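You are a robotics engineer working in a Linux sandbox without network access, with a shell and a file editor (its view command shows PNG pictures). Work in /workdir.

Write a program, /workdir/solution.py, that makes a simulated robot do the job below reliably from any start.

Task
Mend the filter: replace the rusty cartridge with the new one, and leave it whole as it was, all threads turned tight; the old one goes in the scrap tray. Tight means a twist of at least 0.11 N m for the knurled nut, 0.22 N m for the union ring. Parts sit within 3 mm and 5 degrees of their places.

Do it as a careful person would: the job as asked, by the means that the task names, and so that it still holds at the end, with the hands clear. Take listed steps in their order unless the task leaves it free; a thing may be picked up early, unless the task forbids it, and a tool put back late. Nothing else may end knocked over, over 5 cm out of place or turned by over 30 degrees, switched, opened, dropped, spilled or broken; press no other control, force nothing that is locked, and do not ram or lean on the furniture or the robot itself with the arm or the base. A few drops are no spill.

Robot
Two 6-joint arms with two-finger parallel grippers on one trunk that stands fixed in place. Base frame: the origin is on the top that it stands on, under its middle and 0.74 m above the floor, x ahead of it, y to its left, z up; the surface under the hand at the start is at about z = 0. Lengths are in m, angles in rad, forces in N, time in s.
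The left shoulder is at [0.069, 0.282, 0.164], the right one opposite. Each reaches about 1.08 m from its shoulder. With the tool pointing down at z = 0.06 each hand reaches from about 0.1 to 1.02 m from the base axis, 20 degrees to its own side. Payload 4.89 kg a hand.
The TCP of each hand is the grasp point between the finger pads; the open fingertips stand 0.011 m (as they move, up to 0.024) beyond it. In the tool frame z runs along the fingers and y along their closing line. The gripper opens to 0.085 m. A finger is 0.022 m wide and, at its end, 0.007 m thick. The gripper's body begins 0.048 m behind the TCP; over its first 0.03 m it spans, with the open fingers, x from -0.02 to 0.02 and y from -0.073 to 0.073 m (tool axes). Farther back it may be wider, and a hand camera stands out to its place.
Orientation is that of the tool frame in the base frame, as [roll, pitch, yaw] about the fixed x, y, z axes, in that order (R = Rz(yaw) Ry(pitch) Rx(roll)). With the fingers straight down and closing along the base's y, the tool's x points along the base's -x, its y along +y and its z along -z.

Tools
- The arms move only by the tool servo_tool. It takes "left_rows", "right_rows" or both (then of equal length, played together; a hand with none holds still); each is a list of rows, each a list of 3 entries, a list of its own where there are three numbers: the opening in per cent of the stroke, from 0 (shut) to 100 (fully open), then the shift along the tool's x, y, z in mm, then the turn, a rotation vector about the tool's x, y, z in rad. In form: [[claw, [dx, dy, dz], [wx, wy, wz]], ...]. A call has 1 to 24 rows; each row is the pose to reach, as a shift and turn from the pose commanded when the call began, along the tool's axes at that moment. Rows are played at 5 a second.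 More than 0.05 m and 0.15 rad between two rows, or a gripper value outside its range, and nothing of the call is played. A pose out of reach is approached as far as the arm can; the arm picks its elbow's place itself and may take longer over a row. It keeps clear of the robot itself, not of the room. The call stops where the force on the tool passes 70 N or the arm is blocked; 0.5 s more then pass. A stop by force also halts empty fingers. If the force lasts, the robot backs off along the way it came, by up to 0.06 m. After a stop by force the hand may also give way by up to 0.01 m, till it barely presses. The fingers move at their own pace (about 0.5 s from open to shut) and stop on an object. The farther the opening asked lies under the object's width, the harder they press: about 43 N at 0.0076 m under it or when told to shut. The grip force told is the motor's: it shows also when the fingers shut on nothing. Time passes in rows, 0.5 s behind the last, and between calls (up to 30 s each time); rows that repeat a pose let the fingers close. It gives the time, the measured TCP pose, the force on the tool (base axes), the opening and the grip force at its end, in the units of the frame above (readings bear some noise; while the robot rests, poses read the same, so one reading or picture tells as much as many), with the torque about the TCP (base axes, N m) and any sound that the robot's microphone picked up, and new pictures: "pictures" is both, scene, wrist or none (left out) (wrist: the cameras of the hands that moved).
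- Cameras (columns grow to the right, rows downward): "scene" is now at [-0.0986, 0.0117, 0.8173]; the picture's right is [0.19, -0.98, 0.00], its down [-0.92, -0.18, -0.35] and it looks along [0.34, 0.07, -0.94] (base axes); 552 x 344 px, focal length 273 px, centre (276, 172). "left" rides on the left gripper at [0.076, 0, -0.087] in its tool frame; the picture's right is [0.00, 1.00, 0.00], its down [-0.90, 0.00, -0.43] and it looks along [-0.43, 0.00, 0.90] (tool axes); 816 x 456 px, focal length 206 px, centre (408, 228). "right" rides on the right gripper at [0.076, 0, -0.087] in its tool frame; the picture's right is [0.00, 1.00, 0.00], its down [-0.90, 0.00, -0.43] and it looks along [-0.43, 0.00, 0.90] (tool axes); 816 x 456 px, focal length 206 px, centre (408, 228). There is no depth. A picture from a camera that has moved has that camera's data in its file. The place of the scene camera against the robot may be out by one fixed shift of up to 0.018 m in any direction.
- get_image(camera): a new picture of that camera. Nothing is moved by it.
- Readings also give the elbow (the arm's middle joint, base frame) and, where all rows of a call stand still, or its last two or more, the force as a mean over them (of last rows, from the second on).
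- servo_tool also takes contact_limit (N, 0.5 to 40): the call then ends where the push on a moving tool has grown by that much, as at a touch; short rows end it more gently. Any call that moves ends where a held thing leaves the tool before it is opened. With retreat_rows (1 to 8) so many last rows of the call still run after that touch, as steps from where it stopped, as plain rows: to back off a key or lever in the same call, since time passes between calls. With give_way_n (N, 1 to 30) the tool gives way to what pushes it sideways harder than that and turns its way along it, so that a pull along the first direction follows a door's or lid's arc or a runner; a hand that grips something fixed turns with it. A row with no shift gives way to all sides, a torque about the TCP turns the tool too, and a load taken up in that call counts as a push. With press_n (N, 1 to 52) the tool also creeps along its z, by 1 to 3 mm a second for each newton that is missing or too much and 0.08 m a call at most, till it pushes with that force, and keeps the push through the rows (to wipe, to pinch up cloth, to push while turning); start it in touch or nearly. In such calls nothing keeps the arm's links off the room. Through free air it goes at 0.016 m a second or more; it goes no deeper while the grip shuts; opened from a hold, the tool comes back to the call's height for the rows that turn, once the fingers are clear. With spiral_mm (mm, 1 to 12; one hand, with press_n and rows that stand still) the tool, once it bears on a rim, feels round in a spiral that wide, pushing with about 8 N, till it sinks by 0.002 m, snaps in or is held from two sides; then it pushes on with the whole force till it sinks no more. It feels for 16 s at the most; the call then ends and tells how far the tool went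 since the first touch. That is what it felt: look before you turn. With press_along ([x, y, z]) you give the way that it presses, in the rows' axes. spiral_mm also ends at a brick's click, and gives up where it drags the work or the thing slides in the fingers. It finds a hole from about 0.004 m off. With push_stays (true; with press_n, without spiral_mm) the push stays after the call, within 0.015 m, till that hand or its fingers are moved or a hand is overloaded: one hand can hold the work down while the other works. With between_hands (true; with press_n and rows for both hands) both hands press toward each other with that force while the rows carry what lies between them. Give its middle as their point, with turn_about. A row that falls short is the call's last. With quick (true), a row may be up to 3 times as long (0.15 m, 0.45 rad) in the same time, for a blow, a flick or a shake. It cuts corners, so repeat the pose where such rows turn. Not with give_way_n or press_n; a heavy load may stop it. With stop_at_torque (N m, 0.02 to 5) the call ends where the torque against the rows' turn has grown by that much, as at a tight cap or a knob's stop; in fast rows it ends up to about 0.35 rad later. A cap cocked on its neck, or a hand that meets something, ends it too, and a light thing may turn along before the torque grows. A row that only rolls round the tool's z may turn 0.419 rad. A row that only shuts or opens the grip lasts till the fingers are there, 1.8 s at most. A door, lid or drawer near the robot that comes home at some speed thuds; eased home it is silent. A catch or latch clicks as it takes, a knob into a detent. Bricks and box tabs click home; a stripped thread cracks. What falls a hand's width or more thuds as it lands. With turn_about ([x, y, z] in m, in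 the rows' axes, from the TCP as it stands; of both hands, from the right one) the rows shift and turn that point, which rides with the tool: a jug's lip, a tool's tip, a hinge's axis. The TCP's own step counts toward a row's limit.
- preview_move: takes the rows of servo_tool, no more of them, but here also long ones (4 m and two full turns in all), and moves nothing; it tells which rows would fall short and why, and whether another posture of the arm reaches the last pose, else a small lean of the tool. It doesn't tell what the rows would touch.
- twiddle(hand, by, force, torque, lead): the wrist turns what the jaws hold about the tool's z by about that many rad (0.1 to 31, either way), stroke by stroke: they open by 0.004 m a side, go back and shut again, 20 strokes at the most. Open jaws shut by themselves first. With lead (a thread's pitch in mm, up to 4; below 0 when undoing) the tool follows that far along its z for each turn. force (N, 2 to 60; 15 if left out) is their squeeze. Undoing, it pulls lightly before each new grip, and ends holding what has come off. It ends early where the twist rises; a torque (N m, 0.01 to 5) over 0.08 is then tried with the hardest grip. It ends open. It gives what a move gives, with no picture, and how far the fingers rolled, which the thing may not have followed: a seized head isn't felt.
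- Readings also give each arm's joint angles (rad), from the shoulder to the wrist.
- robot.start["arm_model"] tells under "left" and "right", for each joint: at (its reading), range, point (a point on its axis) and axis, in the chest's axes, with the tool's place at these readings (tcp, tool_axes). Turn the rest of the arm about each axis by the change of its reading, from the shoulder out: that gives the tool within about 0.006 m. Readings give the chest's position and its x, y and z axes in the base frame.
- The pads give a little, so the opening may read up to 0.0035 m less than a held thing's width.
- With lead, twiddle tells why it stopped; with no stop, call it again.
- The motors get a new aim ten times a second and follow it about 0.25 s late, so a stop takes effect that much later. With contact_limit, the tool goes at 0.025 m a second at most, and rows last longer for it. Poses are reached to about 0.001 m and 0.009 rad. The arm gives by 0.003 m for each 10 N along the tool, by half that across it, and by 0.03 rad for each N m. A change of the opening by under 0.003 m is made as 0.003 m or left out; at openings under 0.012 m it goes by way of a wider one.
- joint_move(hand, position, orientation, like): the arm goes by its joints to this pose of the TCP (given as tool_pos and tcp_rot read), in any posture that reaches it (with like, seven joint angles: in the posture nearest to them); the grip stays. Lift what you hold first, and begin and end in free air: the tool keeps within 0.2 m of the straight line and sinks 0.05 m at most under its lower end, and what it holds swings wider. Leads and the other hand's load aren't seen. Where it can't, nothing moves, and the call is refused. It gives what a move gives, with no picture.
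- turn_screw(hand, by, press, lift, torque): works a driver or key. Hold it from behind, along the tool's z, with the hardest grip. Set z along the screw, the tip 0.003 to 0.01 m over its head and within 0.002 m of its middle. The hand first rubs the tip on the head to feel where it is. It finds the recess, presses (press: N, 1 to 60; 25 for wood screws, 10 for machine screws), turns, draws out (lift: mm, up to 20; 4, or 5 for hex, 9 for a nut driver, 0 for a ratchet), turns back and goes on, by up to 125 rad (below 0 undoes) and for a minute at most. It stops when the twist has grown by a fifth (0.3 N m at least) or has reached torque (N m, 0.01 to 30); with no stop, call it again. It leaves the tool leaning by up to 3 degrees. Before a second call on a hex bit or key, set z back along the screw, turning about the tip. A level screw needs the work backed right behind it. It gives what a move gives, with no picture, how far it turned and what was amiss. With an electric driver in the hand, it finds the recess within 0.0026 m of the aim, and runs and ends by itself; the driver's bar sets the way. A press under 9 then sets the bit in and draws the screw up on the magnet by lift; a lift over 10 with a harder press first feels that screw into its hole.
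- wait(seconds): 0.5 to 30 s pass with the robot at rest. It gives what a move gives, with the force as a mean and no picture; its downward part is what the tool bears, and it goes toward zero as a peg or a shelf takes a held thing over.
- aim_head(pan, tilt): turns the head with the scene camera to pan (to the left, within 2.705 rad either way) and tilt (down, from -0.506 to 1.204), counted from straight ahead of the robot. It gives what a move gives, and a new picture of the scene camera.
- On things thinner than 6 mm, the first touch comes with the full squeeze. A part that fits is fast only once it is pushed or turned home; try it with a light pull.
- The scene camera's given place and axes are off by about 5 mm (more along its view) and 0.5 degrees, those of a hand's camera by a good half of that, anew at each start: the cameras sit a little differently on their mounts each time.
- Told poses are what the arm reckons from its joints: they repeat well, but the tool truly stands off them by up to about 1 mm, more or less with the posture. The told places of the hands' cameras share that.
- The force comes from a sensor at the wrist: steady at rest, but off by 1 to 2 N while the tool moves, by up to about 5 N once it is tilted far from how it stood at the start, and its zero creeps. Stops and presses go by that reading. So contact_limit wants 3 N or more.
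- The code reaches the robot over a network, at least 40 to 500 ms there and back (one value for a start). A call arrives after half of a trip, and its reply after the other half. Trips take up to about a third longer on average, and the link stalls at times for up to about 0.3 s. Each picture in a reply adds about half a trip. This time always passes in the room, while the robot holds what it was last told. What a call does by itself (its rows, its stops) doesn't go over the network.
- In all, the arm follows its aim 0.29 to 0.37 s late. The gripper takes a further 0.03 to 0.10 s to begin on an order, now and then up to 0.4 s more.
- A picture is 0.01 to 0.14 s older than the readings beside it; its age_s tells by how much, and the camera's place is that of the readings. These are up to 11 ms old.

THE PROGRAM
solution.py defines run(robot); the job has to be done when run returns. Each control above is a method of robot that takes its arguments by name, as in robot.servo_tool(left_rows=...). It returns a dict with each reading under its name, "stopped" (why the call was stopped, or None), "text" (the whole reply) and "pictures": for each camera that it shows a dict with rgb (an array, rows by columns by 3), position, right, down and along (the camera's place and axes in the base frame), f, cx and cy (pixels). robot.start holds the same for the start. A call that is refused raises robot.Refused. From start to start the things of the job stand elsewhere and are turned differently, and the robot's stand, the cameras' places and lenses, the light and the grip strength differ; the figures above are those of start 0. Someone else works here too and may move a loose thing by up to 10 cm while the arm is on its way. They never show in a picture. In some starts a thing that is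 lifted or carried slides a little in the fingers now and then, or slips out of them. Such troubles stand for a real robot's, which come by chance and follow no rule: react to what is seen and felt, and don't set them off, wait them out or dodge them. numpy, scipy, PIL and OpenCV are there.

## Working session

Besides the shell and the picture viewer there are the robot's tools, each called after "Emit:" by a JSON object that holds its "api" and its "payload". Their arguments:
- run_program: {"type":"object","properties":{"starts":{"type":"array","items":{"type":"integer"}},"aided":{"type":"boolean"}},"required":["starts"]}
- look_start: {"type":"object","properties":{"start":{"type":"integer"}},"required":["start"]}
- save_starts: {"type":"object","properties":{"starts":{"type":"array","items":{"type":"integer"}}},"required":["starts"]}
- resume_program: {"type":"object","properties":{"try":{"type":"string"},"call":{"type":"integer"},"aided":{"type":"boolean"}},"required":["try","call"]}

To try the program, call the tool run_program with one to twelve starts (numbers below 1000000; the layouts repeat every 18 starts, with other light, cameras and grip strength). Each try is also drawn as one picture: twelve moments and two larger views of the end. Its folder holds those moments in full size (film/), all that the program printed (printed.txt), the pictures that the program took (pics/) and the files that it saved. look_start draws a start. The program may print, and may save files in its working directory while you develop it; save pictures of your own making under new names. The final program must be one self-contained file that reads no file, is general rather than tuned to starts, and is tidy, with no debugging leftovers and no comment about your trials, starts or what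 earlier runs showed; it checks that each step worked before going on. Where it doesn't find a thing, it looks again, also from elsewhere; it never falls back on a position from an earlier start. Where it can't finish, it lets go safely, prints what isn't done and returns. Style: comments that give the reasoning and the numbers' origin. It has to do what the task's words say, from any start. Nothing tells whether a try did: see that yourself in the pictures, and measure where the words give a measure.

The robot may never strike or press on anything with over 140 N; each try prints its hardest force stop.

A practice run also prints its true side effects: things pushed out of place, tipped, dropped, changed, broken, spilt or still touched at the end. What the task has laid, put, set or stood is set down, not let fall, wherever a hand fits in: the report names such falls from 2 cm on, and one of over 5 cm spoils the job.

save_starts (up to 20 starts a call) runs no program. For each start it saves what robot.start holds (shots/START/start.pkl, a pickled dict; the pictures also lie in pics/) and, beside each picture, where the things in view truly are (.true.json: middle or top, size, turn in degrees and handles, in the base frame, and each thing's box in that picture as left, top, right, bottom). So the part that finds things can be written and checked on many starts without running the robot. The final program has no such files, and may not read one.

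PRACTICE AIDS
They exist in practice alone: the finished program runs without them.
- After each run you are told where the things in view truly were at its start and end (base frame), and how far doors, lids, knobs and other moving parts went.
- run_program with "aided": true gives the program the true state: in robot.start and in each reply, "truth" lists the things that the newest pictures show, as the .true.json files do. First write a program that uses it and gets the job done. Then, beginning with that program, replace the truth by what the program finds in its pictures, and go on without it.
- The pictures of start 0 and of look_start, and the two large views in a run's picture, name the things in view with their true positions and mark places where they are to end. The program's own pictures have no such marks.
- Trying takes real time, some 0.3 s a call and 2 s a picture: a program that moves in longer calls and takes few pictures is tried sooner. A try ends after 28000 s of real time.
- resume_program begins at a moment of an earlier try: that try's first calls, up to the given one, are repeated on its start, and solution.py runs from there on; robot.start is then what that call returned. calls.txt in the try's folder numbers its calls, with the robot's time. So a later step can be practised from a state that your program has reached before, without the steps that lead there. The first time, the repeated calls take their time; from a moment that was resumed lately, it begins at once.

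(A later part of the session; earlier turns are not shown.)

```bash
cd /workdir; sed -n 330,780p dev/p_job.py
```

```text
    def failures(self, pose):
        """The failed grips near a pose; one in the same attitude counts for more."""
        return sum(1 + 0.3 * (abs(pose.yaw - other.yaw) < 0.5 and abs(pose.tilt - other.tilt) < 0.1)
                   for other in self.tried if np.linalg.norm(pose.place - other.place) < 0.04)

    def leaning_grip(self, part):
        """The best pose to take a part in, the tilt to put it down with, and the quarter turns that
        it will then be from upright. Leaning one way and then the other turns it by one quarter."""
        middle, way = self.middle(part), self.places[part][1]
        # A cartridge may stand on either end. Of a lying bowl only the ring is seen, so its sides
        # are tried in turn: on the wrong one the fingers find nothing, or else the wider flange.
        ways = [way, -way] if part in (OLD, NEW) or part is BOWL and way[2] == 0 else [way]
        solids, fixtures, tip = self.solids(but=part), self.fixtures(), tip_length(part.width)
        if part is BOWL:
            solids.append(bar(middle - RING_SHAPE.height / 2 * way, middle + RING_SHAPE.height / 2 * way, RING_SHAPE.radius))
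        choices = []
        for way, share in product(ways, (0.5, 0.8) if part in (OLD, NEW) else (0.5,)):
            foot = middle - part.shape.height / 2 * way
            point = foot + share * part.height * way
            first = swivel(point)[0]
            # The fingers close across the part's axis.
            yaws = np.arctan2(way[1], way[0]) + np.arange(0, TURN, np.pi if abs(way[2]) < 1 else TURN / 24)
            for yaw, tilt in product(first + wrap(yaws - first), np.linspace(-LEAN, LEAN, 5)):
                lean = tilt + np.arctan2(way @ heading(yaw), way[2])
                quarters = next(k for k in (0, 1, -1, 2, -2) if abs(lean - k * np.pi / 2) < LEAN + 0.01)
                # The fingertips go 0.01 past the axis, but their lower corner stays 0.002 off the table.
                place = point - (tip - 0.01) * attitude(yaw, tilt)[:, 2]
                place[2] = max(place[2], self.floor(point) + 0.002 + tip * np.cos(tilt) + 0.011 * abs(np.sin(tilt)))
                path = [Pose(place + z * UP, yaw, tilt, part.width + WIDE) for z in (0, 0.025, 0.05, 0.08)]
                # To brush a loose part is a far smaller evil than to meet a fixed one.
                room = min(0.02, clearance(solids, path).min(), 3 * (clearance(fixtures, path).min() - 0.005))
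                merit = (min(room, 3 * room) - 0.035 * self.failures(path[0]) - 0.014 * abs(quarters)
                         - 0.002 * abs(tilt) - 0.005 * share - 0.02 * max(0, abs(yaw - first) - 2.4))
                choices.append((merit, (foot, way), path[0], lean - quarters * np.pi / 2, quarters))
        _, self.places[part], *choice = max(choices, key=lambda choice: choice[0])
        return choice

    def stand_clear(self, part):
        """Move a part that lies, leans or is hemmed in to a free spot, turning it toward upright."""
        # From one side alone, leaning can't be told from lying farther off.
        views = self.look_round(self.middle(part), (0.22, 0.22))
        if views:
            self.locate(part, *views, near=self.middle(part), least=0.3)
        take, tilt, quarters = self.leaning_grip(part)
        self.tried.append(take)
        self.travel(take.place + 0.08 * UP, take.yaw, take.gap, take.tilt)
        if self.move(take.place, step=0.003, contact_limit=5) and self.hand.pos[2] > take.place[2] + 0.006:
            raise Setback(f'the hand met something on its way to the {part.name}')
        self.grip(part)
        self.tried.clear()
        self.rise(0.04)
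        # The hand needs room both to put the part down and for the grip that will follow.
        spot = self.free_spot(part)
        yaws = swivel(spot)[0] + np.linspace(-2.4, 2.4, 21)
        room = np.min([clearance(self.solids(), [Pose(spot + z * UP, yaw, lean, take.gap) for yaw in yaws])
                       for z in (0.03, 0.08, 0.14) for lean in (tilt, -np.sign(quarters) * LEAN)], axis=0)
        yaw = yaws[np.argmax(np.minimum(room, 0.04) - 0.002 * np.abs(yaws - take.yaw))]
        # The ring may have slid along the bowl, which then reaches farther out than is known.
        self.travel(spot + (0.05 + 0.8 * part.height) * UP, yaw, tilt=tilt, least_z=0.3 if part is BOWL else 0.0)
        self.lower(spot)
        self.release()
        way = [UP, heading(yaw), -UP, -heading(yaw)][quarters]
        middle = spot + (part.shape.radius if quarters % 2 else part.height / 2) * UP
        self.places[part] = (middle - part.height / 2 * way, way)
        self.withdraw()

    def lower(self, floor):
        """Lower the held part till it bears. It may have slid in the fingers, so go by touch alone."""
        self.move(np.array([*self.hand.pose.place[:2], floor[2] + 0.016]), step=0.004, contact_limit=4)

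    def carry(self, part, foot):
        self.travel(foot + (part.grip + 0.045) * UP, self.best_yaw(part, foot)[0])

    def leave_standing(self, part, foot):
        foot = np.array([*self.hand.pos[:2], foot[2]])
        self.release()
        view = self.look()
        self.rise(HOVER + 0.02)
        if not self.locate(part, view, near=foot):
            raise Setback(f'the {part.name} is not where it was set down')
        # It stands where it was held, so the difference is the camera's. Taken up the same way,
        # it will sit in the fingers as it did when it came off the rod.
        off = self.places[part][0] - foot
        if np.linalg.norm(off) < 0.0025:
            self.bias[part] = off @ self.hand.rot

    def set_aside(self, part):
        for _ in range(4):
            foot = self.free_spot(part)
            self.carry(part, foot)
            self.look()
            if min(solid((foot + 0.004 * UP)[None])[0] for solid in self.solids()) > part.shape.radius + 0.015:
                self.lower(foot)
                return self.leave_standing(part, foot)
        raise Stuck(f'the {part.name} can not be set down')

    def scrap(self):
        """Stand the rusty cartridge in the tray, where it is least in the way of turning the ring."""
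        def merit(foot):
            return (self.sector(RING_THREAD, [post(foot, OLD.shape.radius, OLD.height + TRAY_FLOOR)])[0]
                    + 20 * min(self.best_yaw(OLD, foot)[1], 0.015) - np.linalg.norm(foot[:2] - self.tray[:2]))

        def over_tray(foot):
            if not self.see_tray(self.look(), near=True):
                self.rise(0.05)
                if not any(self.see_tray(view) for view in self.lookouts()):
                    raise Stuck('the tray is nowhere to be seen')
                return False
            return self.in_tray(foot, OLD.shape.radius + 0.006)

        for _ in range(5):
            turn = Rotation.from_euler('z', self.tray[2]).as_matrix()
            foot = max([*self.tray[:2], TRAY_FLOOR] + grid([0, 0, 0], [0.033, 0.023, 0], [0.033, 0.023, 1]) @ turn.T,
                       key=merit)
            self.carry(OLD, foot)
            # The tray is loose too: see that it is still there before lowering and before letting go.
            if over_tray(foot):
                self.lower(foot)
                if over_tray(foot):
                    return self.leave_standing(OLD, foot)
                self.rise(0.05)
        raise Setback('the rusty cartridge could not be set in the tray')

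    def over_rod(self, part, by):
        """The TCP's place at which the held part's lowest point is by so much above the rod."""
        return self.axis + (ROD_TOP + by + part.grip + (RING_HANGS if part is BOWL else 0)) * UP

    def lift_off(self, part):
        if part is not NUT:
            seat = self.axis + (part.seat + part.grip) * UP
            self.travel(self.axis + (part.seat + part.height + 0.05) * UP,
                        self.best_yaw(part, self.axis + part.seat * UP)[0], part.width + WIDE)
            if self.move(seat, step=0.02, contact_limit=5):
                raise Setback(f'the fingers met something at the {part.name}')
            self.settle(seat)
        self.grip(part)
        self.draw_off(part)

    def draw_off(self, part):
        """Lift the held part off the filter by touch, in case a thread or an edge holds it."""
        start = self.hand.pose
        centred = start._replace(place=self.axis + (start.place[2] + 0.016) * UP)
        clear = start._replace(place=self.over_rod(part, 0.012 + overlap(part)))
        if self.go(between(start, centred, 0.004) + between(centred, clear, 0.02), contact_limit=12, loaded=True):
            self.move(start.place, step=0.004, contact_limit=12, loaded=True)
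            self.release()
            raise Setback(f'the {part.name} does not come off')
        self.seated.remove(part)

    def slide(self, part):
        """How far below its usual place the held part is seen."""
        hangs = part.grip - part.shape.height / 2 + (RING_HANGS if part is BOWL else 0)
        view = self.look()
        centres = self.hand.pos - (hangs + np.arange(-0.015, overlap(part), 0.001))[:, None] * UP
        scores = view.match(part.shape, centres, UP)
        if scores.max() < 0.3:
            raise Setback(f'the {part.name} is not straight in the fingers')
        return self.hand.pos[2] - hangs - sharpen([view], [(part.shape, 0.0)], centres[scores.argmax()], UP, UP[None])[2]

    def put_on(self, part):
        """Bring a part from the table down over the rod to its seat, and let go of it there."""
        self.fetch(part)
        # The ring drops onto the bowl's flange only once that is lifted.
        before = self.slide(part) + (RING_HANGS if part is BOWL else 0)
        self.rise(0.03)
        yaw = self.sector(NUT_THREAD)[2] if part is NUT else self.best_yaw(part, self.axis + part.seat * UP)[0]
        self.travel(self.over_rod(part, 0.012 + overlap(part)), yaw)
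        slid = max(0.0, self.slide(part) - before)
        if slid > 0.6 * overlap(part):
            raise Setback(f'the {part.name} has slid too far in the fingers')
        # The nut comes to rest on the start of its thread, only 0.004 down the rod's chamfered end.
        # The other parts, if they catch at all, do so farther from their seats.
        seat = part.seat + part.grip + slid + (TRAVEL if part is NUT else 0)
        near = {NUT: 0.0028, BOWL: 0.008}.get(part, 0.005)
        self.settle(self.over_rod(part, slid + 0.01))
        for attempt in range(3):
            if attempt:
                self.go([self.hand.pose] * 2, loaded=True, press_n=6, spiral_mm=2 + attempt)
            self.move(np.array([*self.hand.pose.place[:2], seat - 0.008]), step=0.0025 if part is NUT else 0.004,
                      contact_limit=4 if part in (NUT, DISC) else 8, loaded=True)
            if self.hand.pos[2] < seat + near:
                break
        self.seated.append(part)
        if self.hand.pos[2] >= seat + near:
            self.draw_off(part)
            raise Setback(f'the {part.name} does not go onto its seat')
        if part is NUT and not self.start_nut(slid):
            # Upside down, as after a fall, the nut looks the same but slides over the thread.
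            self.draw_off(NUT)
            self.set_aside(NUT)
            self.places[NUT] = (self.places[NUT][0] + NUT.height * UP, -UP)
            raise Setback('the knurled nut does not take the thread')
        self.release()
        self.withdraw()

    # -- threads

    def on_thread(self, thread, yaw, z, gap, back=0.0):
        place = self.axis + z * UP - attitude(yaw, thread.tilt) @ thread.point - back * heading(yaw)
        return Pose(place, yaw, thread.tilt, gap)

    def way_in(self, thread, yaw, z):
        """Poses from above down to a thread. At the ring the open fingers come down astride the bowl,
        a little drawn back so that the gripper's body passes its top."""
        if thread.tilt == 0:
            return [self.on_thread(thread, yaw, z + rise, thread.width + WIDE) for rise in (0.03, 0.0)]
        return [self.on_thread(thread, yaw, height, STROKE, back) for height, back in ((0.25, 0.02), (0.13, 0.02), (z, 0))]

    def sector(self, thread, extra=()):
        """The longest and roomiest range of yaw for strokes on a thread: (merit, low, high)."""
        yaws = swivel(self.axis)[0] + np.linspace(*thread.yaws, 37)
        poses = [pose for yaw in yaws for pose in self.way_in(thread, yaw, thread.z)]
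        room = clearance(self.solids(stack=False) + list(extra), poses).reshape(len(yaws), -1).min(axis=1)
        return max([(yaws[j] - yaws[i] + 10 * min(room[i:j + 1].min(), 0.035), yaws[i], yaws[j])
                    for j in range(len(yaws)) for i in range(j)
                    if 0.55 < yaws[j] - yaws[i] < thread.sweep + 1e-6 and room[i:j + 1].min() > 0.01],
                   default=(0.0, None, None))

    def level(self, thread, more=0.0):
        """The height at which a thread is gripped, now or after so many more turns of undoing."""
        return thread.z + np.clip((self.undone[thread.name] + more) * thread.pitch, 0, TRAVEL)

    def approach(self, thread, yaw):
        if yaw is None:
            raise Stuck(f'there is no room to turn the {thread.name}')
        above, *poses = self.way_in(thread, yaw, self.level(thread))
        self.travel(above.place, yaw, above.gap)
        self.move(tilt=thread.tilt)
        for pose in poses:
            if self.move(pose.place, step=0.02, contact_limit=8):
                raise Setback(f'the hand met something on its way to the {thread.name}')

    def withdraw(self):
        """Open the hand and take it up and away from wherever it is."""
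        pose = self.hand.pose
        self.move(gap=STROKE if pose.tilt else min(STROKE, self.hand.width + AJAR), hold=1)
        if pose.tilt:
            self.rise(0.063, aside=-0.02 * np.sign(pose.tilt) * heading(pose.yaw))
        self.rise(max(0.0, 0.25 - self.hand.pose.place[2]))
        self.move(tilt=0.0)

    def stroke(self, thread, yaw, z, pace, gap=None, **options):
        """Swing the hand about the filter's axis to a yaw, while its point there goes to height z."""
        start = self.hand.pose
        from_z = (start.place + attitude(start.yaw, thread.tilt) @ thread.point)[2]
        count = max(1, int(np.ceil(abs(yaw - start.yaw) / pace - 1e-9)))
        poses = [self.on_thread(thread, start.yaw + s * (yaw - start.yaw), from_z + s * (z - from_z), gap or start.gap)
                 for s in np.arange(count + 1) / count]
        # A long roll is refused along with a shift, so a hand that is off the axis goes there first.
        poses = poses[1:] if np.linalg.norm(poses[0].place - start.place) < 0.001 else poses
        return self.go([start._replace(gap=gap)] + poses if gap else poses, loaded=not gap, **options)

    def swing_back(self, thread, yaw):
        self.stroke(thread, yaw, self.level(thread), thread.pace, gap=thread.width + AJAR)

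    def turn(self, thread, yaw, pace, push=0.0, **options):
        """A stroke with the fingers shut, following the pitch, or leading it by a push."""
        start = self.hand.pose.yaw
        stopped = self.stroke(thread, yaw, self.level(thread, (yaw - start) / TURN) - push, pace, **options)
        self.undone[thread.name] += (self.hand.pose.yaw - start) / TURN
        return stopped

    def is_fast(self):
        """A light pull of 0.004, which the arm's give makes 13 N: what is loose follows it."""
        place, before = self.hand.pose.place, self.hand.pos[2]
        self.move(np.array([*place[:2], before + 0.004]), hold=1, loaded=True)
        fast = self.hand.pos[2] - before < 0.0018
        self.move(place, loaded=True)
        return fast

    def undo(self, thread):
        """Turn anticlockwise till the thread lets go; ends with the fingers shut on it."""
        _, low, high = self.sector(thread)
        self.approach(thread, low)
        full = TRAVEL / thread.pitch
        while self.undone[thread.name] < full + 3:
            self.shut(thread)
            self.turn(thread, high, thread.pace)
            if self.undone[thread.name] > full and not self.is_fast():
                self.undone[thread.name] = full
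                return
            self.swing_back(thread, low)
        self.undone[thread.name] = full - 1
        raise Setback(f'the {thread.name} does not come free')

    def start_nut(self, slid):
        """Loose on the rod's end the nut could fall, so it is turned on before the fingers open."""
        thread = NUT_THREAD._replace(point=(0, 0, NUT_THREAD.point[2] + slid))
        self.turn(thread, self.sector(thread)[1], thread.pace, push=0.001, stop_at_torque=thread.firm)
        if self.is_fast():
            return True
        self.undone[thread.name] = TRAVEL / thread.pitch
        return False

    def torque_up(self, thread):
        """Tighten in small steps from a fresh grip; returns whether the twist was reached.
        The readings chatter, so one alone counts for nothing. The sensor's zero shifts with the
        hand's attitude, so it is read with open fingers both before and after."""
        self.move(hold=1)
        zero, twists = self.hand.twist(self.axis), []
        self.shut(thread)
        while len(twists) < 12 and sum(twist - zero > thread.firm for twist in twists) < 2:
            self.turn(thread, self.hand.pose.yaw - thread.nudge, thread.nudge)
            twists.append(self.hand.twist(self.axis))
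        self.move(gap=thread.width + AJAR, hold=2)
        return sorted(twists[-4:])[-2] - self.hand.twist(self.axis) > 1.4 * thread.twist

    def do_up(self, thread):
        """Turn clockwise till tight; returns whether that came where the thread should end."""
        _, low, high = self.sector(thread)
        name, full, misses = thread.name, TRAVEL / thread.pitch, 0
        taken = self.undone[name] < full - 0.5
        self.approach(thread, high)
        while self.undone[name] > -3 and misses < 3:
            self.shut(thread)
            # A stop takes effect 0.3 s late, so the seat is neared in slow strokes. They are also
            # kept short, for over a whole one the sensor's zero shifts by as much as the twist.
            running = self.undone[name] - (high - low) / TURN > 0.2
            pace, end = (thread.pace, low) if running else (thread.slow, max(low, high - 14 * thread.slow))
            stopped = self.turn(thread, end, pace, push=0.0 if taken else 0.001,
                                stop_at_torque=thread.firm * (1.4 if running else 0.8))
            if not taken and self.undone[name] < full - 0.3:
                taken = self.is_fast()
                if not taken:
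                    self.undone[name], misses = full, misses + 1
            self.swing_back(thread, high)
            if stopped:
                if self.torque_up(thread):
                    # Tight while still more than 0.002 short of its seat means cross-threaded.
                    return self.undone[name] * thread.pitch < 0.002
                self.swing_back(thread, high)
        return False

    # -- steps

    def remove(self, part):
        if part in self.seated:
            if part is BOWL:
                if self.sector(RING_THREAD)[1] is None and NEW in self.places:
                    self.fetch(NEW)
                    self.rise(0.03)
                    self.set_aside(NEW)
                self.undo(RING_THREAD)
                self.withdraw()
            if part is NUT:
                if not self.undone[NUT_THREAD.name]:
                    # With the bowl off, the disc and the nut tell the axis better than the ring did.
                    disc, face = DISC.seat + DISC.height / 2, NUT.seat + NUT.height
                    self.centre_on_filter([(DISC.shape, 0.0), (NUT_FACE, face - disc)], disc, (0.215, 0.195), 0.004)
                self.undo(NUT_THREAD)
            self.lift_off(part)
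        elif (part is OLD and not self.scrapped()) or (part is BOWL and self.places[BOWL][1][2] < 1):
            # Both have fallen. A lying bowl is too poorly seen to be left in the arm's way.
            self.fetch(part)
            self.rise(0.03)
        if self.held is OLD:
            self.scrap()
        elif self.held:
            self.set_aside(part)

    def scrapped(self):
        foot, way = self.places[OLD]
        return self.in_tray(foot, 0.005) and self.in_tray(foot + OLD.height * way, 0.005)

    def install(self, part):
        if part not in self.seated:
            self.put_on(part)
        self.check_on_filter(part)
        if part in THREADS:
            if part is BOWL:
                self.see_scrap()
            tight = self.do_up(THREADS[part])
            self.withdraw()
            if not tight:
                self.remove(part)
                raise Setback(f'the {THREADS[part].name} did not run down its thread')

    def check_on_filter(self, part):
        """Look for a part on the filter, from a second side if need be."""
        for yaw in (np.pi / 2, 0.0):
            self.travel(self.axis + 0.24 * UP, yaw, 0.06)
            if self.on_filter(part, self.look()):
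                return
        raise Setback(f'the {part.name} is not seen on the filter')

    def see_scrap(self):
        """Look again at the tray and the rusty cartridge, which may have been moved."""
        for view in self.lookouts():
            if self.see_tray(view) and self.locate(OLD, view, near=self.tray * [1, 1, 0]):
                return
        self.take_stock()

    def finish(self):
        self.see_scrap()
        self.remove(OLD)
        self.withdraw()

    def recover(self):
        """Get the hand free and clear, then look for all that is loose: what falls may knock things."""
        if self.held:
            if self.held in self.seated:
                self.release()
            else:
                self.rise(0.03)
                self.set_aside(self.held)
        self.withdraw()
        if self.bare is not None:
            self.take_stock()

    def attempt(self, step, *parts):
        upset = False
        for _ in range(8):
            try:
                if upset:
                    self.recover()
                return step(*parts)
            except Setback as setback:
                print(f'Setback: {setback}.')
                upset = True
        raise Stuck('too many setbacks')

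    def let_go(self):
        """Leave things safe: a held part is set down before the fingers open."""
        if self.held:
            try:
                self.set_aside(self.held)
            except (Setback, Stuck):
                if self.held:
                    self.lower(np.zeros(3))
        self.held, self.load = None, []
        self.withdraw()


def run(robot):
    job = Job(robot)
    steps = [('park the left arm', job.park_left_arm), ('find the things on the table', job.survey)]
    steps += [(f'take off the {part.name}', job.remove, part) for part in (BOWL, NUT, DISC, OLD)]
    steps += [(f'fit the {part.name}', job.install, part) for part in (NEW, DISC, NUT, BOWL)]
    steps += [('see that the rusty cartridge is in the tray', job.finish)]
    for index, (text, *step) in enumerate(steps):
        try:
            job.attempt(*step)
        except Stuck as reason:
            print(f'Giving up: {reason}. Not done: ' + '; '.join(left[0] for left in steps[index:]) + '.')
            try:
                job.let_go()
            except Setback as trouble:
                print(f'The hand could not be taken clear: {trouble}.')
            return
        print(f'Done: {text}.')
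```

```bash
cd /workdir; cat dev/p_see.py; cat dev/lg.sh; cat dev/build.sh; cat dev/mkdrop.py; ls
```

```text
# ---------------------------------------------------------------- seeing

# The ways that a fallen part may point.
LYING = [heading(angle) for angle in np.arange(12) * np.pi / 12]
LEANING = [np.cos(slope) * heading(angle) + np.sin(slope) * UP
           for slope in np.radians([20, 40, 60]) for angle in np.arange(24) * np.pi / 12]


def ramp(value, low, high):
    return np.clip((value - low) / (high - low), 0, 1).astype(np.float32)


def shades(rgb):
    """Per pixel, the logs of red/green, of blue/green and of green: shadows change only the last."""
    logs = np.log(cv2.GaussianBlur(rgb.astype(np.float32), (0, 0), 0.8) + 8)
    return np.dstack([logs[..., 0] - logs[..., 1], logs[..., 2] - logs[..., 1], logs[..., 1]])


class Camera:
    """What is learnt about the hand camera: its colour cast and the error of its mount."""

    def __init__(self):
        self.table = None
        self.mount = np.zeros(6)


class View:
    """One picture, with a map from 0 to 1 for each colour that matters.
    blinds: the solids of the right arm, as it stood."""

    def __init__(self, picture, camera, blinds=()):
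        self.camera, self.blinds = camera, list(blinds)
        self.rgb = np.asarray(picture['rgb'])[..., :3].astype(np.float32)
        self.told_eye = np.array(picture['position'], float)
        self.told_axes = np.array([picture[key] for key in ('right', 'down', 'along')], float).T
        self.focal, self.middle = picture['f'], np.array([picture['cx'], picture['cy']]) - 0.5
        shade = shades(self.rgb)
        if camera.table is None:
            # The first view is of the table top, which is mostly bare.
            top = np.mgrid[0.08:0.34:0.004, -0.3:0.25:0.004, 0:1].reshape(3, -1).T
            camera.table = np.median(self.sample(shade, self.project(top)), axis=0)
        red, blue, light = np.moveaxis(shade - camera.table, 2, 0)
        # Against the green table, white has red + blue = 0.13, the blue parts blue - red > 0.4,
        # brass and rust red - blue > 0.6 with little blue, and the tray red = 0.6 with blue = 0.
        plain = ramp(np.abs(red - blue), 0.25, 0.15) * ramp(light, -1.0, -0.7)
        self.maps = {'white': plain * ramp(red + blue, 0.04, 0.1),
                     'table': plain * ramp(red + blue, 0.1, 0.04),
                     'blue': ramp(blue - red, 0.15, 0.4),
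                     'warm': ramp(red - blue, 0.2, 0.45) * ramp(blue + 0.2 * red, 0.0, -0.1),
                     'red': ramp(red, 0.25, 0.45) * ramp(blue + 0.2 * red, -0.1, 0.0)}

    @property
    def eye(self):
        return self.told_eye + self.told_axes @ self.camera.mount[:3]

    def project(self, points):
        axes = self.told_axes @ Rotation.from_rotvec(self.camera.mount[3:]).as_matrix()
        seen = (points - self.eye) @ axes
        return self.middle + self.focal * seen[..., :2] / np.maximum(seen[..., 2:], 1e-3)

    @staticmethod
    def sample(image, pixels):
        """Interpolated values; zero outside the picture."""
        flat = np.clip(pixels, -9, 9999).reshape(-1, 2).astype(np.float32)
        grid = np.resize(flat, (len(flat) // 1000 + 1, 1000, 2))
        values = cv2.remap(image, grid, None, cv2.INTER_LINEAR)
        return values.reshape(-1, *image.shape[2:])[:len(flat)].reshape(pixels.shape[:-1] + image.shape[2:])

    def colour(self, name, pixels):
        return self.sample(self.maps[name], pixels)

    def outline(self, shape, centres, axis):
        """Silhouettes of a cylinder at several centres: points, outward normals, lengths."""
        eye = self.eye - centres
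        along = eye @ axis
        front = eye - along[:, None] * axis + 1e-9
        away = np.linalg.norm(front, axis=1)
        front /= away[:, None]
        # The mantle is seen up to this angle either side. An end that faces the camera shows
        # the rest of its rim, one that doesn't shows that same arc.
        edge = np.arccos(np.minimum(1, shape.radius / away))[:, None]
        arc, side = np.linspace(0, 1, 17), np.linspace(-1, 1, 8)[1:-1]
        angles, levels = [], []
        for end in (1, -1):
            sweep = np.where(end * along[:, None] > shape.height / 2, 2 * np.pi - 2 * edge, -2 * edge)
            angles += [end * edge * np.ones(len(side)), end * (edge + sweep * arc)]
            levels += [end * side, np.full(len(arc), end)]
        angles, levels = np.hstack(angles)[..., None], np.hstack(levels)[:, None]
        rim = np.cos(angles) * front[:, None] + np.sin(angles) * np.cross(axis, front)[:, None]
        points = self.project(centres[:, None] + shape.radius * rim + levels * axis * shape.height / 2)
        tangents = np.roll(points, -1, axis=1) - np.roll(points, 1, axis=1)
        lengths = np.linalg.norm(tangents, axis=2) + 1e-9
        normals = tangents[..., ::-1] * [1, -1] / lengths[..., None]
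        outward = np.sum(normals * (points - points.mean(axis=1, keepdims=True)), axis=2)
        return points, normals * np.sign(outward)[..., None], lengths

    def match(self, shape, centres, axis):
        """The share of each silhouette that has the part's colour inside and another outside."""
        points, normals, lengths = self.outline(shape, centres, axis)
        step = self.colour(shape.colour, points - 2 * normals) - self.colour(shape.colour, points + 3 * normals)
        return np.sum(step * lengths, axis=1) / lengths.sum(axis=1)

    def edges(self, shape, centre, axis):
        """Where the picture has the silhouette, to a fraction of a pixel, and a weight for each point."""
        points, normals, lengths = (a[0] for a in self.outline(shape, centre[None], axis))
        steps = np.arange(-3, 3.01, 0.25)
        across = points[:, None] + steps[:, None] * normals[:, None]
        slope = 0
        for slide in (-1, 0, 1):
            line = across + slide * normals[:, None, ::-1] * [1, -1]
            slope = slope + (self.sample(self.rgb, line + 0.8 * normals[:, None])
                             - self.sample(self.rgb, line - 0.8 * normals[:, None])) / 3
        grey = slope.mean(axis=2)
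        strength = np.hypot(grey, 1.5 * np.linalg.norm(slope - grey[..., None], axis=2))
        strength *= np.exp(-steps ** 2 / 32)
        peak = np.maximum(strength - 0.75 * strength.max(axis=1, keepdims=True), 0) + 1e-9
        peak *= np.abs(steps - steps[strength.argmax(axis=1), None]) < 1.3
        found = points + normals * (peak @ steps / peak.sum(axis=1))[:, None]
        fits = self.colour(shape.colour, found - 2 * normals) - self.colour(shape.colour, found + 3 * normals)
        weights = ramp(fits, 0.3, 0.7) * ramp(strength.max(axis=1), 3, 20) * np.minimum(lengths / 6, 1)
        return found, normals, weights

    def sees(self, point, solids):
        """Whether the point is in the picture with none of the solids in front of it."""
        pixel, line = self.project(point), np.linspace(point, self.eye, 80)
        return bool(np.all((pixel > 8) & (pixel < 2 * self.middle - 8))
                    and all(solid(line).min() > 0 for solid in solids + self.blinds))


def sharpen(views, stack, centre, axis, free=np.eye(3)[:2], calibrate=False):
    """Fit coaxial cylinders, (shape, offset along the axis), to the edges in the views by moving
    them along the free directions. Views from several sides also tell the camera's mount."""
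    camera, count = views[0].camera, len(free)
    # The mount is held toward the told one by its stated error: 3 mm, more along the view, and 0.3 degrees.
    unit = np.r_[[0.001] * count, 0.003, 0.003, 0.006, [0.005] * 3]
    for _ in range(3):
        marks = [(view, shape, offset * axis, *view.edges(shape, centre + offset * axis, axis))
                 for view in views for shape, offset in stack]

        def misses(x):
            x = x * unit[:len(x)]
            if calibrate:
                camera.mount = x[count:]
            at = centre + x[:count] @ free
            off = [np.sqrt(weights) * np.sum(normals * (view.outline(shape, at[None] + up, axis)[0][0] - found), axis=1)
                   for view, shape, up, found, normals, weights in marks]
            # Edges are good to half a pixel; arcsinh keeps the stray ones from pulling hard.
            return np.r_[0.5 * np.arcsinh(np.concatenate(off) / 0.5), 50 * x[:count], x[count:] / unit[count:len(x)]]

        first = np.r_[np.zeros(count), camera.mount / unit[count:]] if calibrate else np.zeros(count)
        best = least_squares(misses, first).x
        misses(best)
        centre = centre + 0.001 * best[:count] @ free
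    return centre


def grid(middle, reach, step):
    """Rows of all combinations of values within reach of the middle."""
    ranges = [m + s * np.arange(-int(r / s + 1e-6), int(r / s + 1e-6) + 1) for m, r, s in zip(middle, reach, step)]
    return np.array(np.meshgrid(*ranges, indexing='ij')).reshape(len(ranges), -1).T


def seek(views, stack, z, axis, solids, near=TABLE_MIDDLE, reach=TABLE_REACH):
    """The best match for coaxial cylinders with their centre at height z: (score, centre).
    The leaflet shows pictures of all the parts, so a match counts only in plain sight."""
    def scores(centres):
        return np.mean([view.match(shape, centres + offset * axis, axis)
                        for view in views for shape, offset in stack], axis=0)

    lead = stack[0][0]
    step = min(0.003, 0.015 * (views[0].eye[2] - z))
    centres = grid([*near, z], [*reach, 0], [step, step, 1])
    around = np.array([0.7 * lead.radius * heading(a) for a in np.arange(6) * np.pi / 3])
    tinted = np.max([view.colour(lead.colour, view.project(centres[:, None] + around)).mean(axis=1)
                     for view in views], axis=0)
    centres = centres[tinted > 0.15]
    for solid in solids:
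        centres = centres[solid(centres + [0, 0, 0.005]) > 0]
    rough = scores(centres) if len(centres) else np.zeros(0)
    while len(rough) and rough.max() > 0.15:
        centre = centres[rough.argmax()]
        if any(view.sees(centre + [0, 0, lead.height / 2 * axis[2]], solids) for view in views):
            close = grid(centre, [step, step, 0], [step / 3, step / 3, 1])
            fine = scores(close)
            return fine.max(), close[fine.argmax()]
        rough[np.linalg.norm(centres - centre, axis=1) < 0.012] = 0
    return 0.0, None


def seek_border(views, points, normals, inner, outer, middle, reach):
    """The (x, y, yaw) of a thing that has the inner colour just inside its border points and the
    outer one just outside, searched from coarse to fine: (score, pose)."""
    size = np.linalg.norm(points[:, :2], axis=1).max()
    for margin in (0.016, 0.008, 0.004):
        step = 0.7 * margin * np.array([1, 1, 1 / size])
        poses = grid(middle, reach, step)
        total = np.zeros(len(poses))
        for yaw in np.unique(poses[:, 2]):
            rows = poses[:, 2] == yaw
            turn = Rotation.from_euler('z', yaw).as_matrix()
            at = (poses[rows] * [1, 1, 0])[:, None] + points @ turn.T
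            for view in views:
                step_in = (inner(view, view.project(at - margin * normals @ turn.T))
                           * outer(view, view.project(at + margin * normals @ turn.T)))
                total[rows] += step_in.mean(axis=1) / len(views)
        middle, reach = poses[total > 0.97 * total.max() - 1e-9], 2 * step
        middle = middle[np.all(np.abs(middle - poses[total.argmax()]) <= reach, axis=1)].mean(axis=0)
    return total.max(), middle


def seek_leaflet(views):
    """The middle of the leaflet's foot edge and the way that it faces, which is toward the robot."""
    up = np.array([-np.sin(LEAFLET_LEAN), 0, np.cos(LEAFLET_LEAN)])
    across = np.array([0.0, 1.0, 0.0])
    points = [s * across for s in np.linspace(-0.19, 0.19, 12)]
    normals = [(up - [0, 0, up[2]]) / up[0]] * 12
    for side in (-1, 1):
        points += [side * LEAFLET_WIDTH / 2 * across + s * up for s in np.linspace(0.01, 0.1, 5)]
        normals += [side * across] * 5
    return seek_border(views, np.array(points), np.array(normals), lambda view, at: view.colour('white', at),
                       lambda view, at: view.colour('table', at), [0.35, 0.05, np.pi], [0.2, 0.4, 0.8])


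def seek_tray(views, near=TABLE_MIDDLE, reach=TABLE_REACH):
    points, normals = [], []
    for k in range(4):
        out, along = heading(k * np.pi / 2), heading((k + 1) * np.pi / 2)
        half_out, half_along = TRAY_HALF[k % 2], TRAY_HALF[1 - k % 2]
        points += [half_out * out + s * half_along * along + [0, 0, TRAY_RIM] for s in np.linspace(-0.7, 0.7, 5)]
        normals += [out] * 5
    # The tray is so nearly square that a coarse search can't tell its two ways round apart.
    return max((seek_border(views, np.array(points), np.array(normals), lambda view, at: view.colour('red', at),
                            lambda view, at: 1 - view.colour('red', at), [*near, yaw], [*reach, np.pi / 4])
                for yaw in (0, np.pi / 2)), key=lambda found: found[0])


#!/bin/sh
# lg.sh run from to  : compact log between call numbers
awk -v a="$2" -v b="$3" '{ if (match($0,/#[0-9]+ /) && $1 ~ /^#/) n=substr($1,2)+0; if (n>=a && n<=b) print }' /workdir/runs/$1/log.txt | sed "s/tilt0.00[0-9] //; s/^ *//; s/{'quick': True}/Q/; s/{'contact_limit': \([0-9]*\)}/CL\1/; s/{'stop_at_torque': \([0-9.]*\)}/ST\1/; s/stopped in row \([0-9]*\) (right hand): /STOP\1 /; s/the force on the tool //" | grep -v '^travel\|^withdraw' | cut -c1-${4:-130}
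#!/bin/sh
cd /workdir; cat dev/p_head.py > solution.py; echo >> solution.py; cat dev/p_motion.py dev/p_room.py dev/p_see.py dev/p_job.py >> solution.py
for x in "$@"; do cat dev/$x.py >> solution.py; done
python -c "import ast;ast.parse(open('/workdir/solution.py').read())"; wc -l solution.py
import json,sys
# mkdrop.py "{layout: part}" limit seed -> dev/droptest.py : drops one part over and over, to test the recovery
tab={}
for st in range(18):
    T={t['name']:t for t in json.load(open(f'/workdir/shots/{st}/pics/000_scene.true.json'))['things']}
    tab[st]=T['new cartridge']['centre'][:2]
open('/workdir/dev/droptest.py','w').write(f'''
_TAB, _PLAN, _LIMIT, _SEED = {tab}, {sys.argv[1]}, {sys.argv[2]}, {sys.argv[3]}
def _run(robot):
    c = [t for t in robot.start['truth'] if t['name'] == 'new cartridge'][0]['centre'][:2]
    layout = min(_TAB, key=lambda k: np.hypot(_TAB[k][0] - c[0], _TAB[k][1] - c[1]))
    mode = _PLAN[layout]; rng = np.random.default_rng(layout + 100 * _SEED)
    part = dict(new=NEW, bowl=BOWL, nut=NUT, flip=NUT, disc=DISC, rusty=OLD)[mode]
    job = Job(robot); globals()['print'] = lambda *a, **k: _print(*a, **k) if k else (_log('>>', *a), _ST.setdefault('sb', []).append(f'#{{_ST["n"]}} ' + str(a[0])[9:60]))
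    job.park_left_arm(); job.attempt(job.survey)
    for p in (BOWL, NUT, DISC, OLD)[:dict(new=0, bowl=1, nut=2, flip=2, disc=3, rusty=4)[mode]]: job.attempt(job.remove, p)
    def true():
        t = _ST['truth']['filter bowl' if part is BOWL else _NAMES[part.name]]
        return f'{{_f(t["centre"], d=0)}} tilt {{t["tilt"]}}' + (f' ring {{_f(_ST["truth"]["union ring"]["centre"], d=0)}} {{_ST["truth"]["union ring"]["tilt"]}}' if part is BOWL else '')
    def take():
        if part in job.seated: job.remove(part)
        job.fetch(part); job.slide(part)
    try:
        if mode == 'flip':
            job.places[NUT] = (job.places[NUT][0] + NUT.height * UP, -UP)
            job.attempt(take); _print('flipped', _ST['n'], true(), _ST.pop('sb', ''))
            job.rise(0.03); job.set_aside(NUT)
            job.attempt(job.install, NUT); _print('installed', _ST['n'], true(), _ST.pop('sb', ''))
            return
        job.attempt(take); t0 = _ST['t']
        while _ST['t'] < t0 + _LIMIT:
            job.rise(0.03)
            go, frac = job.go, rng.uniform(0.2, 0.95)
            def drop(poses, **o):
                k = int(frac * len(poses)); _log('INJECT drop at row', k, _f(poses[k].place))
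                poses = [p._replace(gap=part.width + 0.02) if k <= i <= k + 1 else p for i, p in enumerate(poses[:k + 2])]
                return go(poses + [poses[-1]] * 3 + [poses[-1]._replace(gap=part.width - 0.01)] * 2, **o)
            job.go = drop
            try: job.travel(job.over_rod(part, 0.012 + overlap(part)), job.best_yaw(part, job.axis + part.seat * UP)[0])
            except Setback: pass
            del job.go
            n, t = _ST['n'], _ST['t']
            job.attempt(job.recover); fell = true()
            job.attempt(take)
            _print(f'#{{n}} {{mode}} fell', fell, f'-> {{_ST["t"] - t:.0f}}s', true()[-9:], _ST.pop('sb', ''))
        job.rise(0.03); job.set_aside(part)
    except Stuck as e:
        _print(f'#{{_ST["n"]}} STUCK', e, true(), _ST.pop('sb', ''))
''')
dev
log.txt
m0.png
m1.png
pics
runs
shots
solution.py
start0
v1.png
v2.png
```

```bash
cd /workdir; ls runs | tail -20; cat runs/023_start4/printed.txt | cut -c1-400 | head -20; cat runs/023_start6/printed.txt | cut -c1-500 | head;  cat runs/023_start15/printed.txt | cut -c1-500 | head; cat runs/023_start3/printed.txt | cut -c1-500 | head
```

```text
021_start50
021_start51
021_start52
021_start53
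021_start54
021_start55
021_start56
022_start3
023_start0
023_start10
023_start11
023_start12
023_start13
023_start15
023_start16
023_start3
023_start4
023_start5
023_start6
023_start7
#210 STUCK too many setbacks [31 81 25] tilt 94 ring [67 45 29] 90 ['#127 the hand fell short of its goal.', '#131 the hand fell short of its goal.', '#144 the hand fell short of its goal.', '#160 the fingers did not close on the bowl.', '#176 the fingers did not close on the bowl.', '#190 the hand fell short of its goal.', '#194 the hand fell short of its goal.', '#210 the fingers did not close o
end #210 t=403
#136 bowl fell [45 167 25] tilt 94 ring [93 165 29] 90 -> 214s  187 9] 0 ['#150 the hand fell short of its goal.', '#168 the fingers did not close on the bowl.', '#183 the hand fell short of its goal.', '#201 the fingers did not close on the bowl.']
#260 bowl fell [26 186 56] tilt 0 ring [26 186 9] 0 -> 13s  186 9] 0 
#274 bowl fell [26 185 56] tilt 0 ring [26 185 9] 0 -> 14s  185 9] 0 
#289 bowl fell [24 176 56] tilt 0 ring [24 176 9] 0 -> 18s  176 9] 0 
#450 STUCK too many setbacks [100 165 30] tilt 100 ring [155 157 40] 98 ['#324 the fingers did not close on the bowl.', '#342 the fingers did not close on the bowl.', '#360 the fingers did not close on the bowl.', '#378 the fingers did not close on the bowl.', '#396 the fingers did not close on the bowl.', '#414 the fingers did not close on the bowl.', '#432 the fingers did not close on the bowl.', '#450 the fingers did not close on the bowl.']
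end #450 t=819
#89 bowl fell [358 127 25] tilt 95 ring [368 76 29] 90 -> 124s -155 9] 0 ['#105 the hand met something on its way to the bowl.']
#303 STUCK too many setbacks [263 28 39] tilt 107 ring [244 63 50] 110 ['#178 the fingers did not close on the bowl.', '#196 the fingers did not close on the bowl.', '#214 the fingers did not close on the bowl.', '#232 the fingers did not close on the bowl.', '#249 the fingers did not close on the bowl.', '#267 the fingers did not close on the bowl.', '#285 the fingers did not close on the bowl.', '#303 the fingers did not close on the bowl.']
end #303 t=602
#93 bowl fell [32 180 56] tilt 0 ring [33 180 9] 0 -> 23s  180 9] 0 
#112 bowl fell [34 191 56] tilt 0 ring [34 191 9] 0 -> 21s  191 9] 0 
#128 bowl fell [48 185 25] tilt 95 ring [95 176 29] 90 -> 150s  186 9] 0 ['#149 the bowl has slipped from the fingers.', '#171 the bowl has slipped from the fingers.']
#214 bowl fell [70 182 56] tilt 0 ring [70 182 9] 0 -> 20s  182 9] 0 
#231 bowl fell [69 183 56] tilt 0 ring [69 183 9] 0 -> 19s  183 9] 0 
#247 bowl fell [69 182 56] tilt 0 ring [69 182 9] 0 -> 23s  182 9] 0 
#343 STUCK too many setbacks [112 309 26] tilt 96 ring [79 302 30] 90 ['#276 the hand fell short of its goal.', '#285 the hand fell short of its goal.', '#295 the hand fell short of its goal.', '#304 the hand fell short of its goal.', '#314 the hand fell short of its goal.', '#324 the hand fell short of its goal.', '#334 the hand fell short of its goal.', '#343 the hand fell short of its goal.']
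end #343 t=636
```

```bash
cd /workdir; dev/lg.sh 023_start6 300 365 170 | head -110
```

```text
#300 t533.3 r1  p[24.2 177.7 94.2] yaw1.601 w66.8/0 F[-0.4 0.3 -0.1] Tz0.020 
#301 t534.3 r1  p[23.7 176.8 94.3] yaw1.601 w66.8/0 F[0.0 0.4 0.0] Tz0.010 
#302 t535.4 r1  p[23.7 176.8 94.3] yaw1.601 w66.8/0 F[-0.4 0.4 -0.4] Tz0.020 
#303 t536.4 r1  p[24.6 177.1 93.4] yaw1.601 w66.8/0 F[-0.5 -0.1 0.0] Tz0.020 
#304 t538.2 r2  p[24.6 177.2 93.6] yaw1.601 w43.6/34 F[-0.6 0.1 -0.2] Tz0.000 
slide(bowl)
#305 picture 56
slide -> -0.0103 
#306 t539.6 r1  p[24.8 177.3 123.1] yaw1.601 w43.6/34 F[-0.6 0.2 -1.6] Tz0.000 
INJECT drop at row 9 [189.9 150.7 320.8]
#307 t543.7 r15 Q p[190.3 149.9 320.8] yaw1.498 w34.4/0 F[-0.3 0.3 -0.5] Tz0.000 
!! Setback the bowl has slipped from the fingers
recover()
#308 t545.1 r2  p[190.2 151.0 320.7] yaw1.498 w48.4/0 F[-0.8 0.2 -0.8] Tz0.000 
#309 t546.2 r1  p[190.1 151.0 320.7] yaw1.498 w48.4/0 F[-0.6 0.6 -0.6] Tz0.000 
#310 t547.2 r1  p[190.1 151.0 320.7] yaw1.498 w48.4/0 F[-0.7 0.5 -0.9] Tz0.000 
take_stock()
#311 t548.6 r3 Q p[189.8 150.6 240.1] yaw1.566 w60.4/0 F[-0.5 0.4 -0.2] Tz-0.010 
#312 picture 57
on_filter(knurled nut, view57) -> True 
score 1.00
on_filter(bowl, view57) -> False 
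score -0.06
locate(bowl, view57, least=0.5000) -> 1.1159 cpu0.8
= bowl [148.4 161.9 29.4] 1.12 LYING [1.00 0.00 0.00] err [-6.6 4.9 -10.6] (truth#312 tilt 98)
locate(new cartridge, view57, least=0.5000) -> 0.8828 
= new cartridge [196.4 -2.5 37.5] 0.88  err [0.4 0.5 -0.5] (truth#312 tilt 0)
fetch(bowl)
stand_clear(bowl)
#313 t552.8 r10 Q p[148.0 161.8 220.1] yaw-1.168 w60.4/0 F[-0.2 0.7 -0.3] Tz0.020 
#314 picture 58
#315 t555.1 r6 Q p[147.9 161.7 220.1] yaw0.403 w60.4/0 F[-0.1 0.4 -0.1] Tz0.020 
#316 picture 59
#317 t557.4 r6 Q p[148.0 161.8 220.0] yaw1.973 w60.4/0 F[0.1 0.6 -0.1] Tz0.000 
#318 picture 60
#319 t559.8 r6 Q p[148.9 161.8 220.2] yaw-2.736 w60.4/0 F[-0.4 0.9 -0.4] Tz0.000 
#320 picture 61
locate(bowl, view58, view59, view60, view61, near=[148.4 161.9 29.4], least=0.3000) -> 0.9387 cpu3.9
= bowl [159.1 157.3 42.6] 0.94 LYING [0.91 -0.24 0.34] err [4.1 0.3 2.6] (truth#320 tilt 98)
leaning_grip(bowl) -> (([209.8 143.7 67.0],-0.2618,-0.7854,0.0660),0.4363,0) 
#321 t567.9 r15 Q p[209.9 143.7 146.6] yaw-0.260 tilt0.787 w66.4/0 F[-2.8 -2.4 -3.6] Tz-0.310 
#322 t573.5 r24 CL5 p[210.1 143.7 75.8] yaw-0.259 tilt0.786 w66.4/0 F[-2.4 -2.4 -3.6] Tz-0.290 
#323 t574.9 r3 CL5 p[209.9 143.1 67.0] yaw-0.258 tilt0.786 w66.4/0 F[-2.1 -2.6 -3.9] Tz-0.300 
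#324 t576.2 r2  p[210.8 144.4 67.6] yaw-0.259 tilt0.786 w50.4/39 F[1.3 1.5 -3.9] Tz-0.560 
!! Setback the fingers did not close on the bowl
>> Setback: the fingers did not close on the bowl.
recover()
#325 t578.0 r2  p[211.0 144.3 67.8] yaw-0.260 tilt0.786 w85.2/0 F[-2.8 -2.4 -3.9] Tz-0.350 
#326 t579.5 r3  p[228.0 138.3 129.7] yaw-0.264 tilt0.784 w85.2/0 F[-3.2 -2.2 -4.8] Tz-0.310 
#327 t581.3 r5  p[228.3 138.9 249.5] yaw-0.264 tilt0.784 w85.2/0 F[-2.4 -2.6 -4.1] Tz-0.320 
#328 t583.4 r6  p[229.3 138.5 249.9] yaw-0.262 w85.2/0 F[-0.2 0.7 -1.1] Tz-0.010 
take_stock()
#329 t585.6 r7 Q p[190.3 151.2 240.2] yaw1.569 w60.0/0 F[0.0 0.4 -0.7] Tz0.000 
#330 picture 62
on_filter(knurled nut, view62) -> True 
score 1.00
locate(bowl, view62, least=0.5000) -> 1.0848 cpu0.8
= bowl [148.3 161.9 29.4] 1.08 LYING [1.00 0.00 0.00] err [-6.7 4.9 -10.6] (truth#330 tilt 98)
locate(new cartridge, view62, least=0.5000) -> 0.8911 
= new cartridge [196.3 -2.6 37.5] 0.89  err [0.3 0.4 -0.5] (truth#330 tilt 0)
fetch(bowl)
stand_clear(bowl)
#331 t589.7 r10 Q p[148.2 161.8 220.3] yaw-1.167 w60.0/0 F[-0.1 0.5 -0.5] Tz0.010 
#332 picture 63
#333 t592.0 r6 Q p[148.3 161.7 219.9] yaw0.404 w60.4/0 F[-0.5 0.1 -0.3] Tz0.020 
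#334 picture 64
#335 t594.3 r6 Q p[148.3 161.8 220.0] yaw1.980 w60.4/0 F[-0.5 0.6 -0.7] Tz0.010 
#336 picture 65
#337 t596.6 r6 Q p[148.3 161.9 219.9] yaw-2.732 w60.4/0 F[-0.6 0.9 -0.8] Tz0.000 
#338 picture 66
locate(bowl, view63, view64, view65, view66, near=[148.3 161.9 29.4], least=0.3000) -> 0.9373 cpu3.3
= bowl [159.2 157.3 42.5] 0.94 LYING [0.91 -0.24 0.34] err [4.2 0.3 2.5] (truth#338 tilt 98)
leaning_grip(bowl) -> (([206.2 144.7 69.5],2.8798,0.3927,0.0660),0.7418,-1) 
#339 t601.7 r3 Q p[206.1 144.1 149.2] yaw2.875 tilt0.393 w66.0/0 F[-1.5 -0.9 -1.9] Tz-0.070 
#340 t607.3 r24 CL5 p[206.5 144.6 78.2] yaw2.877 tilt0.392 w66.0/0 F[-1.6 -0.4 -1.6] Tz-0.020 
#341 t608.8 r3 CL5 p[206.0 145.3 74.2] yaw2.878 tilt0.392 w66.4/0 F[-1.2 -1.1 -1.3] Tz-0.040 STOP3 changed by as much as was asked; the commanded pose now lies on the row
#342 t610.2 r2  p[206.0 145.5 74.4] yaw2.878 tilt0.392 w50.8/38 F[-1.2 -0.4 -0.5] Tz-0.300 
!! Setback the fingers did not close on the bowl
>> Setback: the fingers did not close on the bowl.
recover()
#343 t612.0 r2  p[206.0 145.5 74.2] yaw2.876 tilt0.394 w85.2/0 F[-1.4 -0.7 -1.7] Tz-0.050 
#344 t613.5 r3  p[225.5 139.4 137.1] yaw2.875 tilt0.393 w85.2/0 F[-1.4 -0.8 -2.6] Tz-0.050 
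#345 t615.1 r4  p[224.9 139.8 250.0] yaw2.885 tilt0.393 w85.2/0 F[-1.4 -0.5 -2.6] Tz-0.050 
#346 t616.6 r3  p[225.3 140.5 249.8] yaw2.884 w85.2/0 F[-0.2 0.5 -0.4] Tz0.000 
take_stock()
#347 t618.4 r5 Q p[190.3 150.9 240.5] yaw1.575 w60.4/0 F[0.1 0.4 -0.7] Tz0.000 
#348 picture 67
on_filter(knurled nut, view67) -> True 
score 1.00
locate(bowl, view67, least=0.5000) -> 1.0780 cpu0.8
= bowl [148.2 161.6 29.4] 1.08 LYING [1.00 0.00 0.00] err [-6.8 4.6 -10.6] (truth#348 tilt 98)
locate(new cartridge, view67, least=0.5000) -> 0.8991 
= new cartridge [196.4 -2.8 37.5] 0.90  err [0.4 0.2 -0.5] (truth#348 tilt 0)
fetch(bowl)
stand_clear(bowl)
#349 t622.7 r10 Q p[148.1 161.5 219.7] yaw-1.166 w60.4/0 F[-0.1 0.8 -0.1] Tz0.000 
#350 picture 68
#351 t625.0 r6 Q p[148.1 161.4 220.4] yaw0.407 w60.4/0 F[-0.2 0.2 -1.2] Tz0.010 
#352 picture 69
#353 t627.4 r6 Q p[148.1 161.5 220.3] yaw1.978 w60.4/0 F[-0.6 0.8 -0.5] Tz0.000 
#354 picture 70
#355 t629.8 r6 Q p[148.0 161.6 220.2] yaw-2.735 w60.4/0 F[-0.4 0.7 -0.1] Tz0.000 
#356 picture 71
locate(bowl, view68, view69, view70, view71, near=[148.2 161.6 29.4], least=0.3000) -> 0.9409 cpu3.8
= bowl [159.0 157.3 42.7] 0.94 LYING [0.91 -0.24 0.34] err [4.0 0.3 2.7] (truth#356 tilt 98)
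leaning_grip(bowl) -> (([209.7 143.7 67.1],2.8798,0.7854,0.0660),-0.4363,0) 
#357 t635.5 r4 Q p[209.8 144.0 147.4] yaw2.882 tilt0.784 w66.4/0 F[-3.0 -2.1 -3.3] Tz-0.290 
#358 t641.1 r24 CL5 p[210.1 144.1 75.6] yaw2.882 tilt0.782 w66.4/0 F[-2.9 -2.2 -3.2] Tz-0.270 
#359 t642.6 r3 CL5 p[209.7 143.0 66.5] yaw2.882 tilt0.791 w66.4/0 F[-2.9 -2.2 -3.6] Tz-0.270 
#360 t643.8 r2  p[210.5 144.4 67.2] yaw2.883 tilt0.787 w50.4/39 F[2.6 3.2 -3.8] Tz0.050 
```

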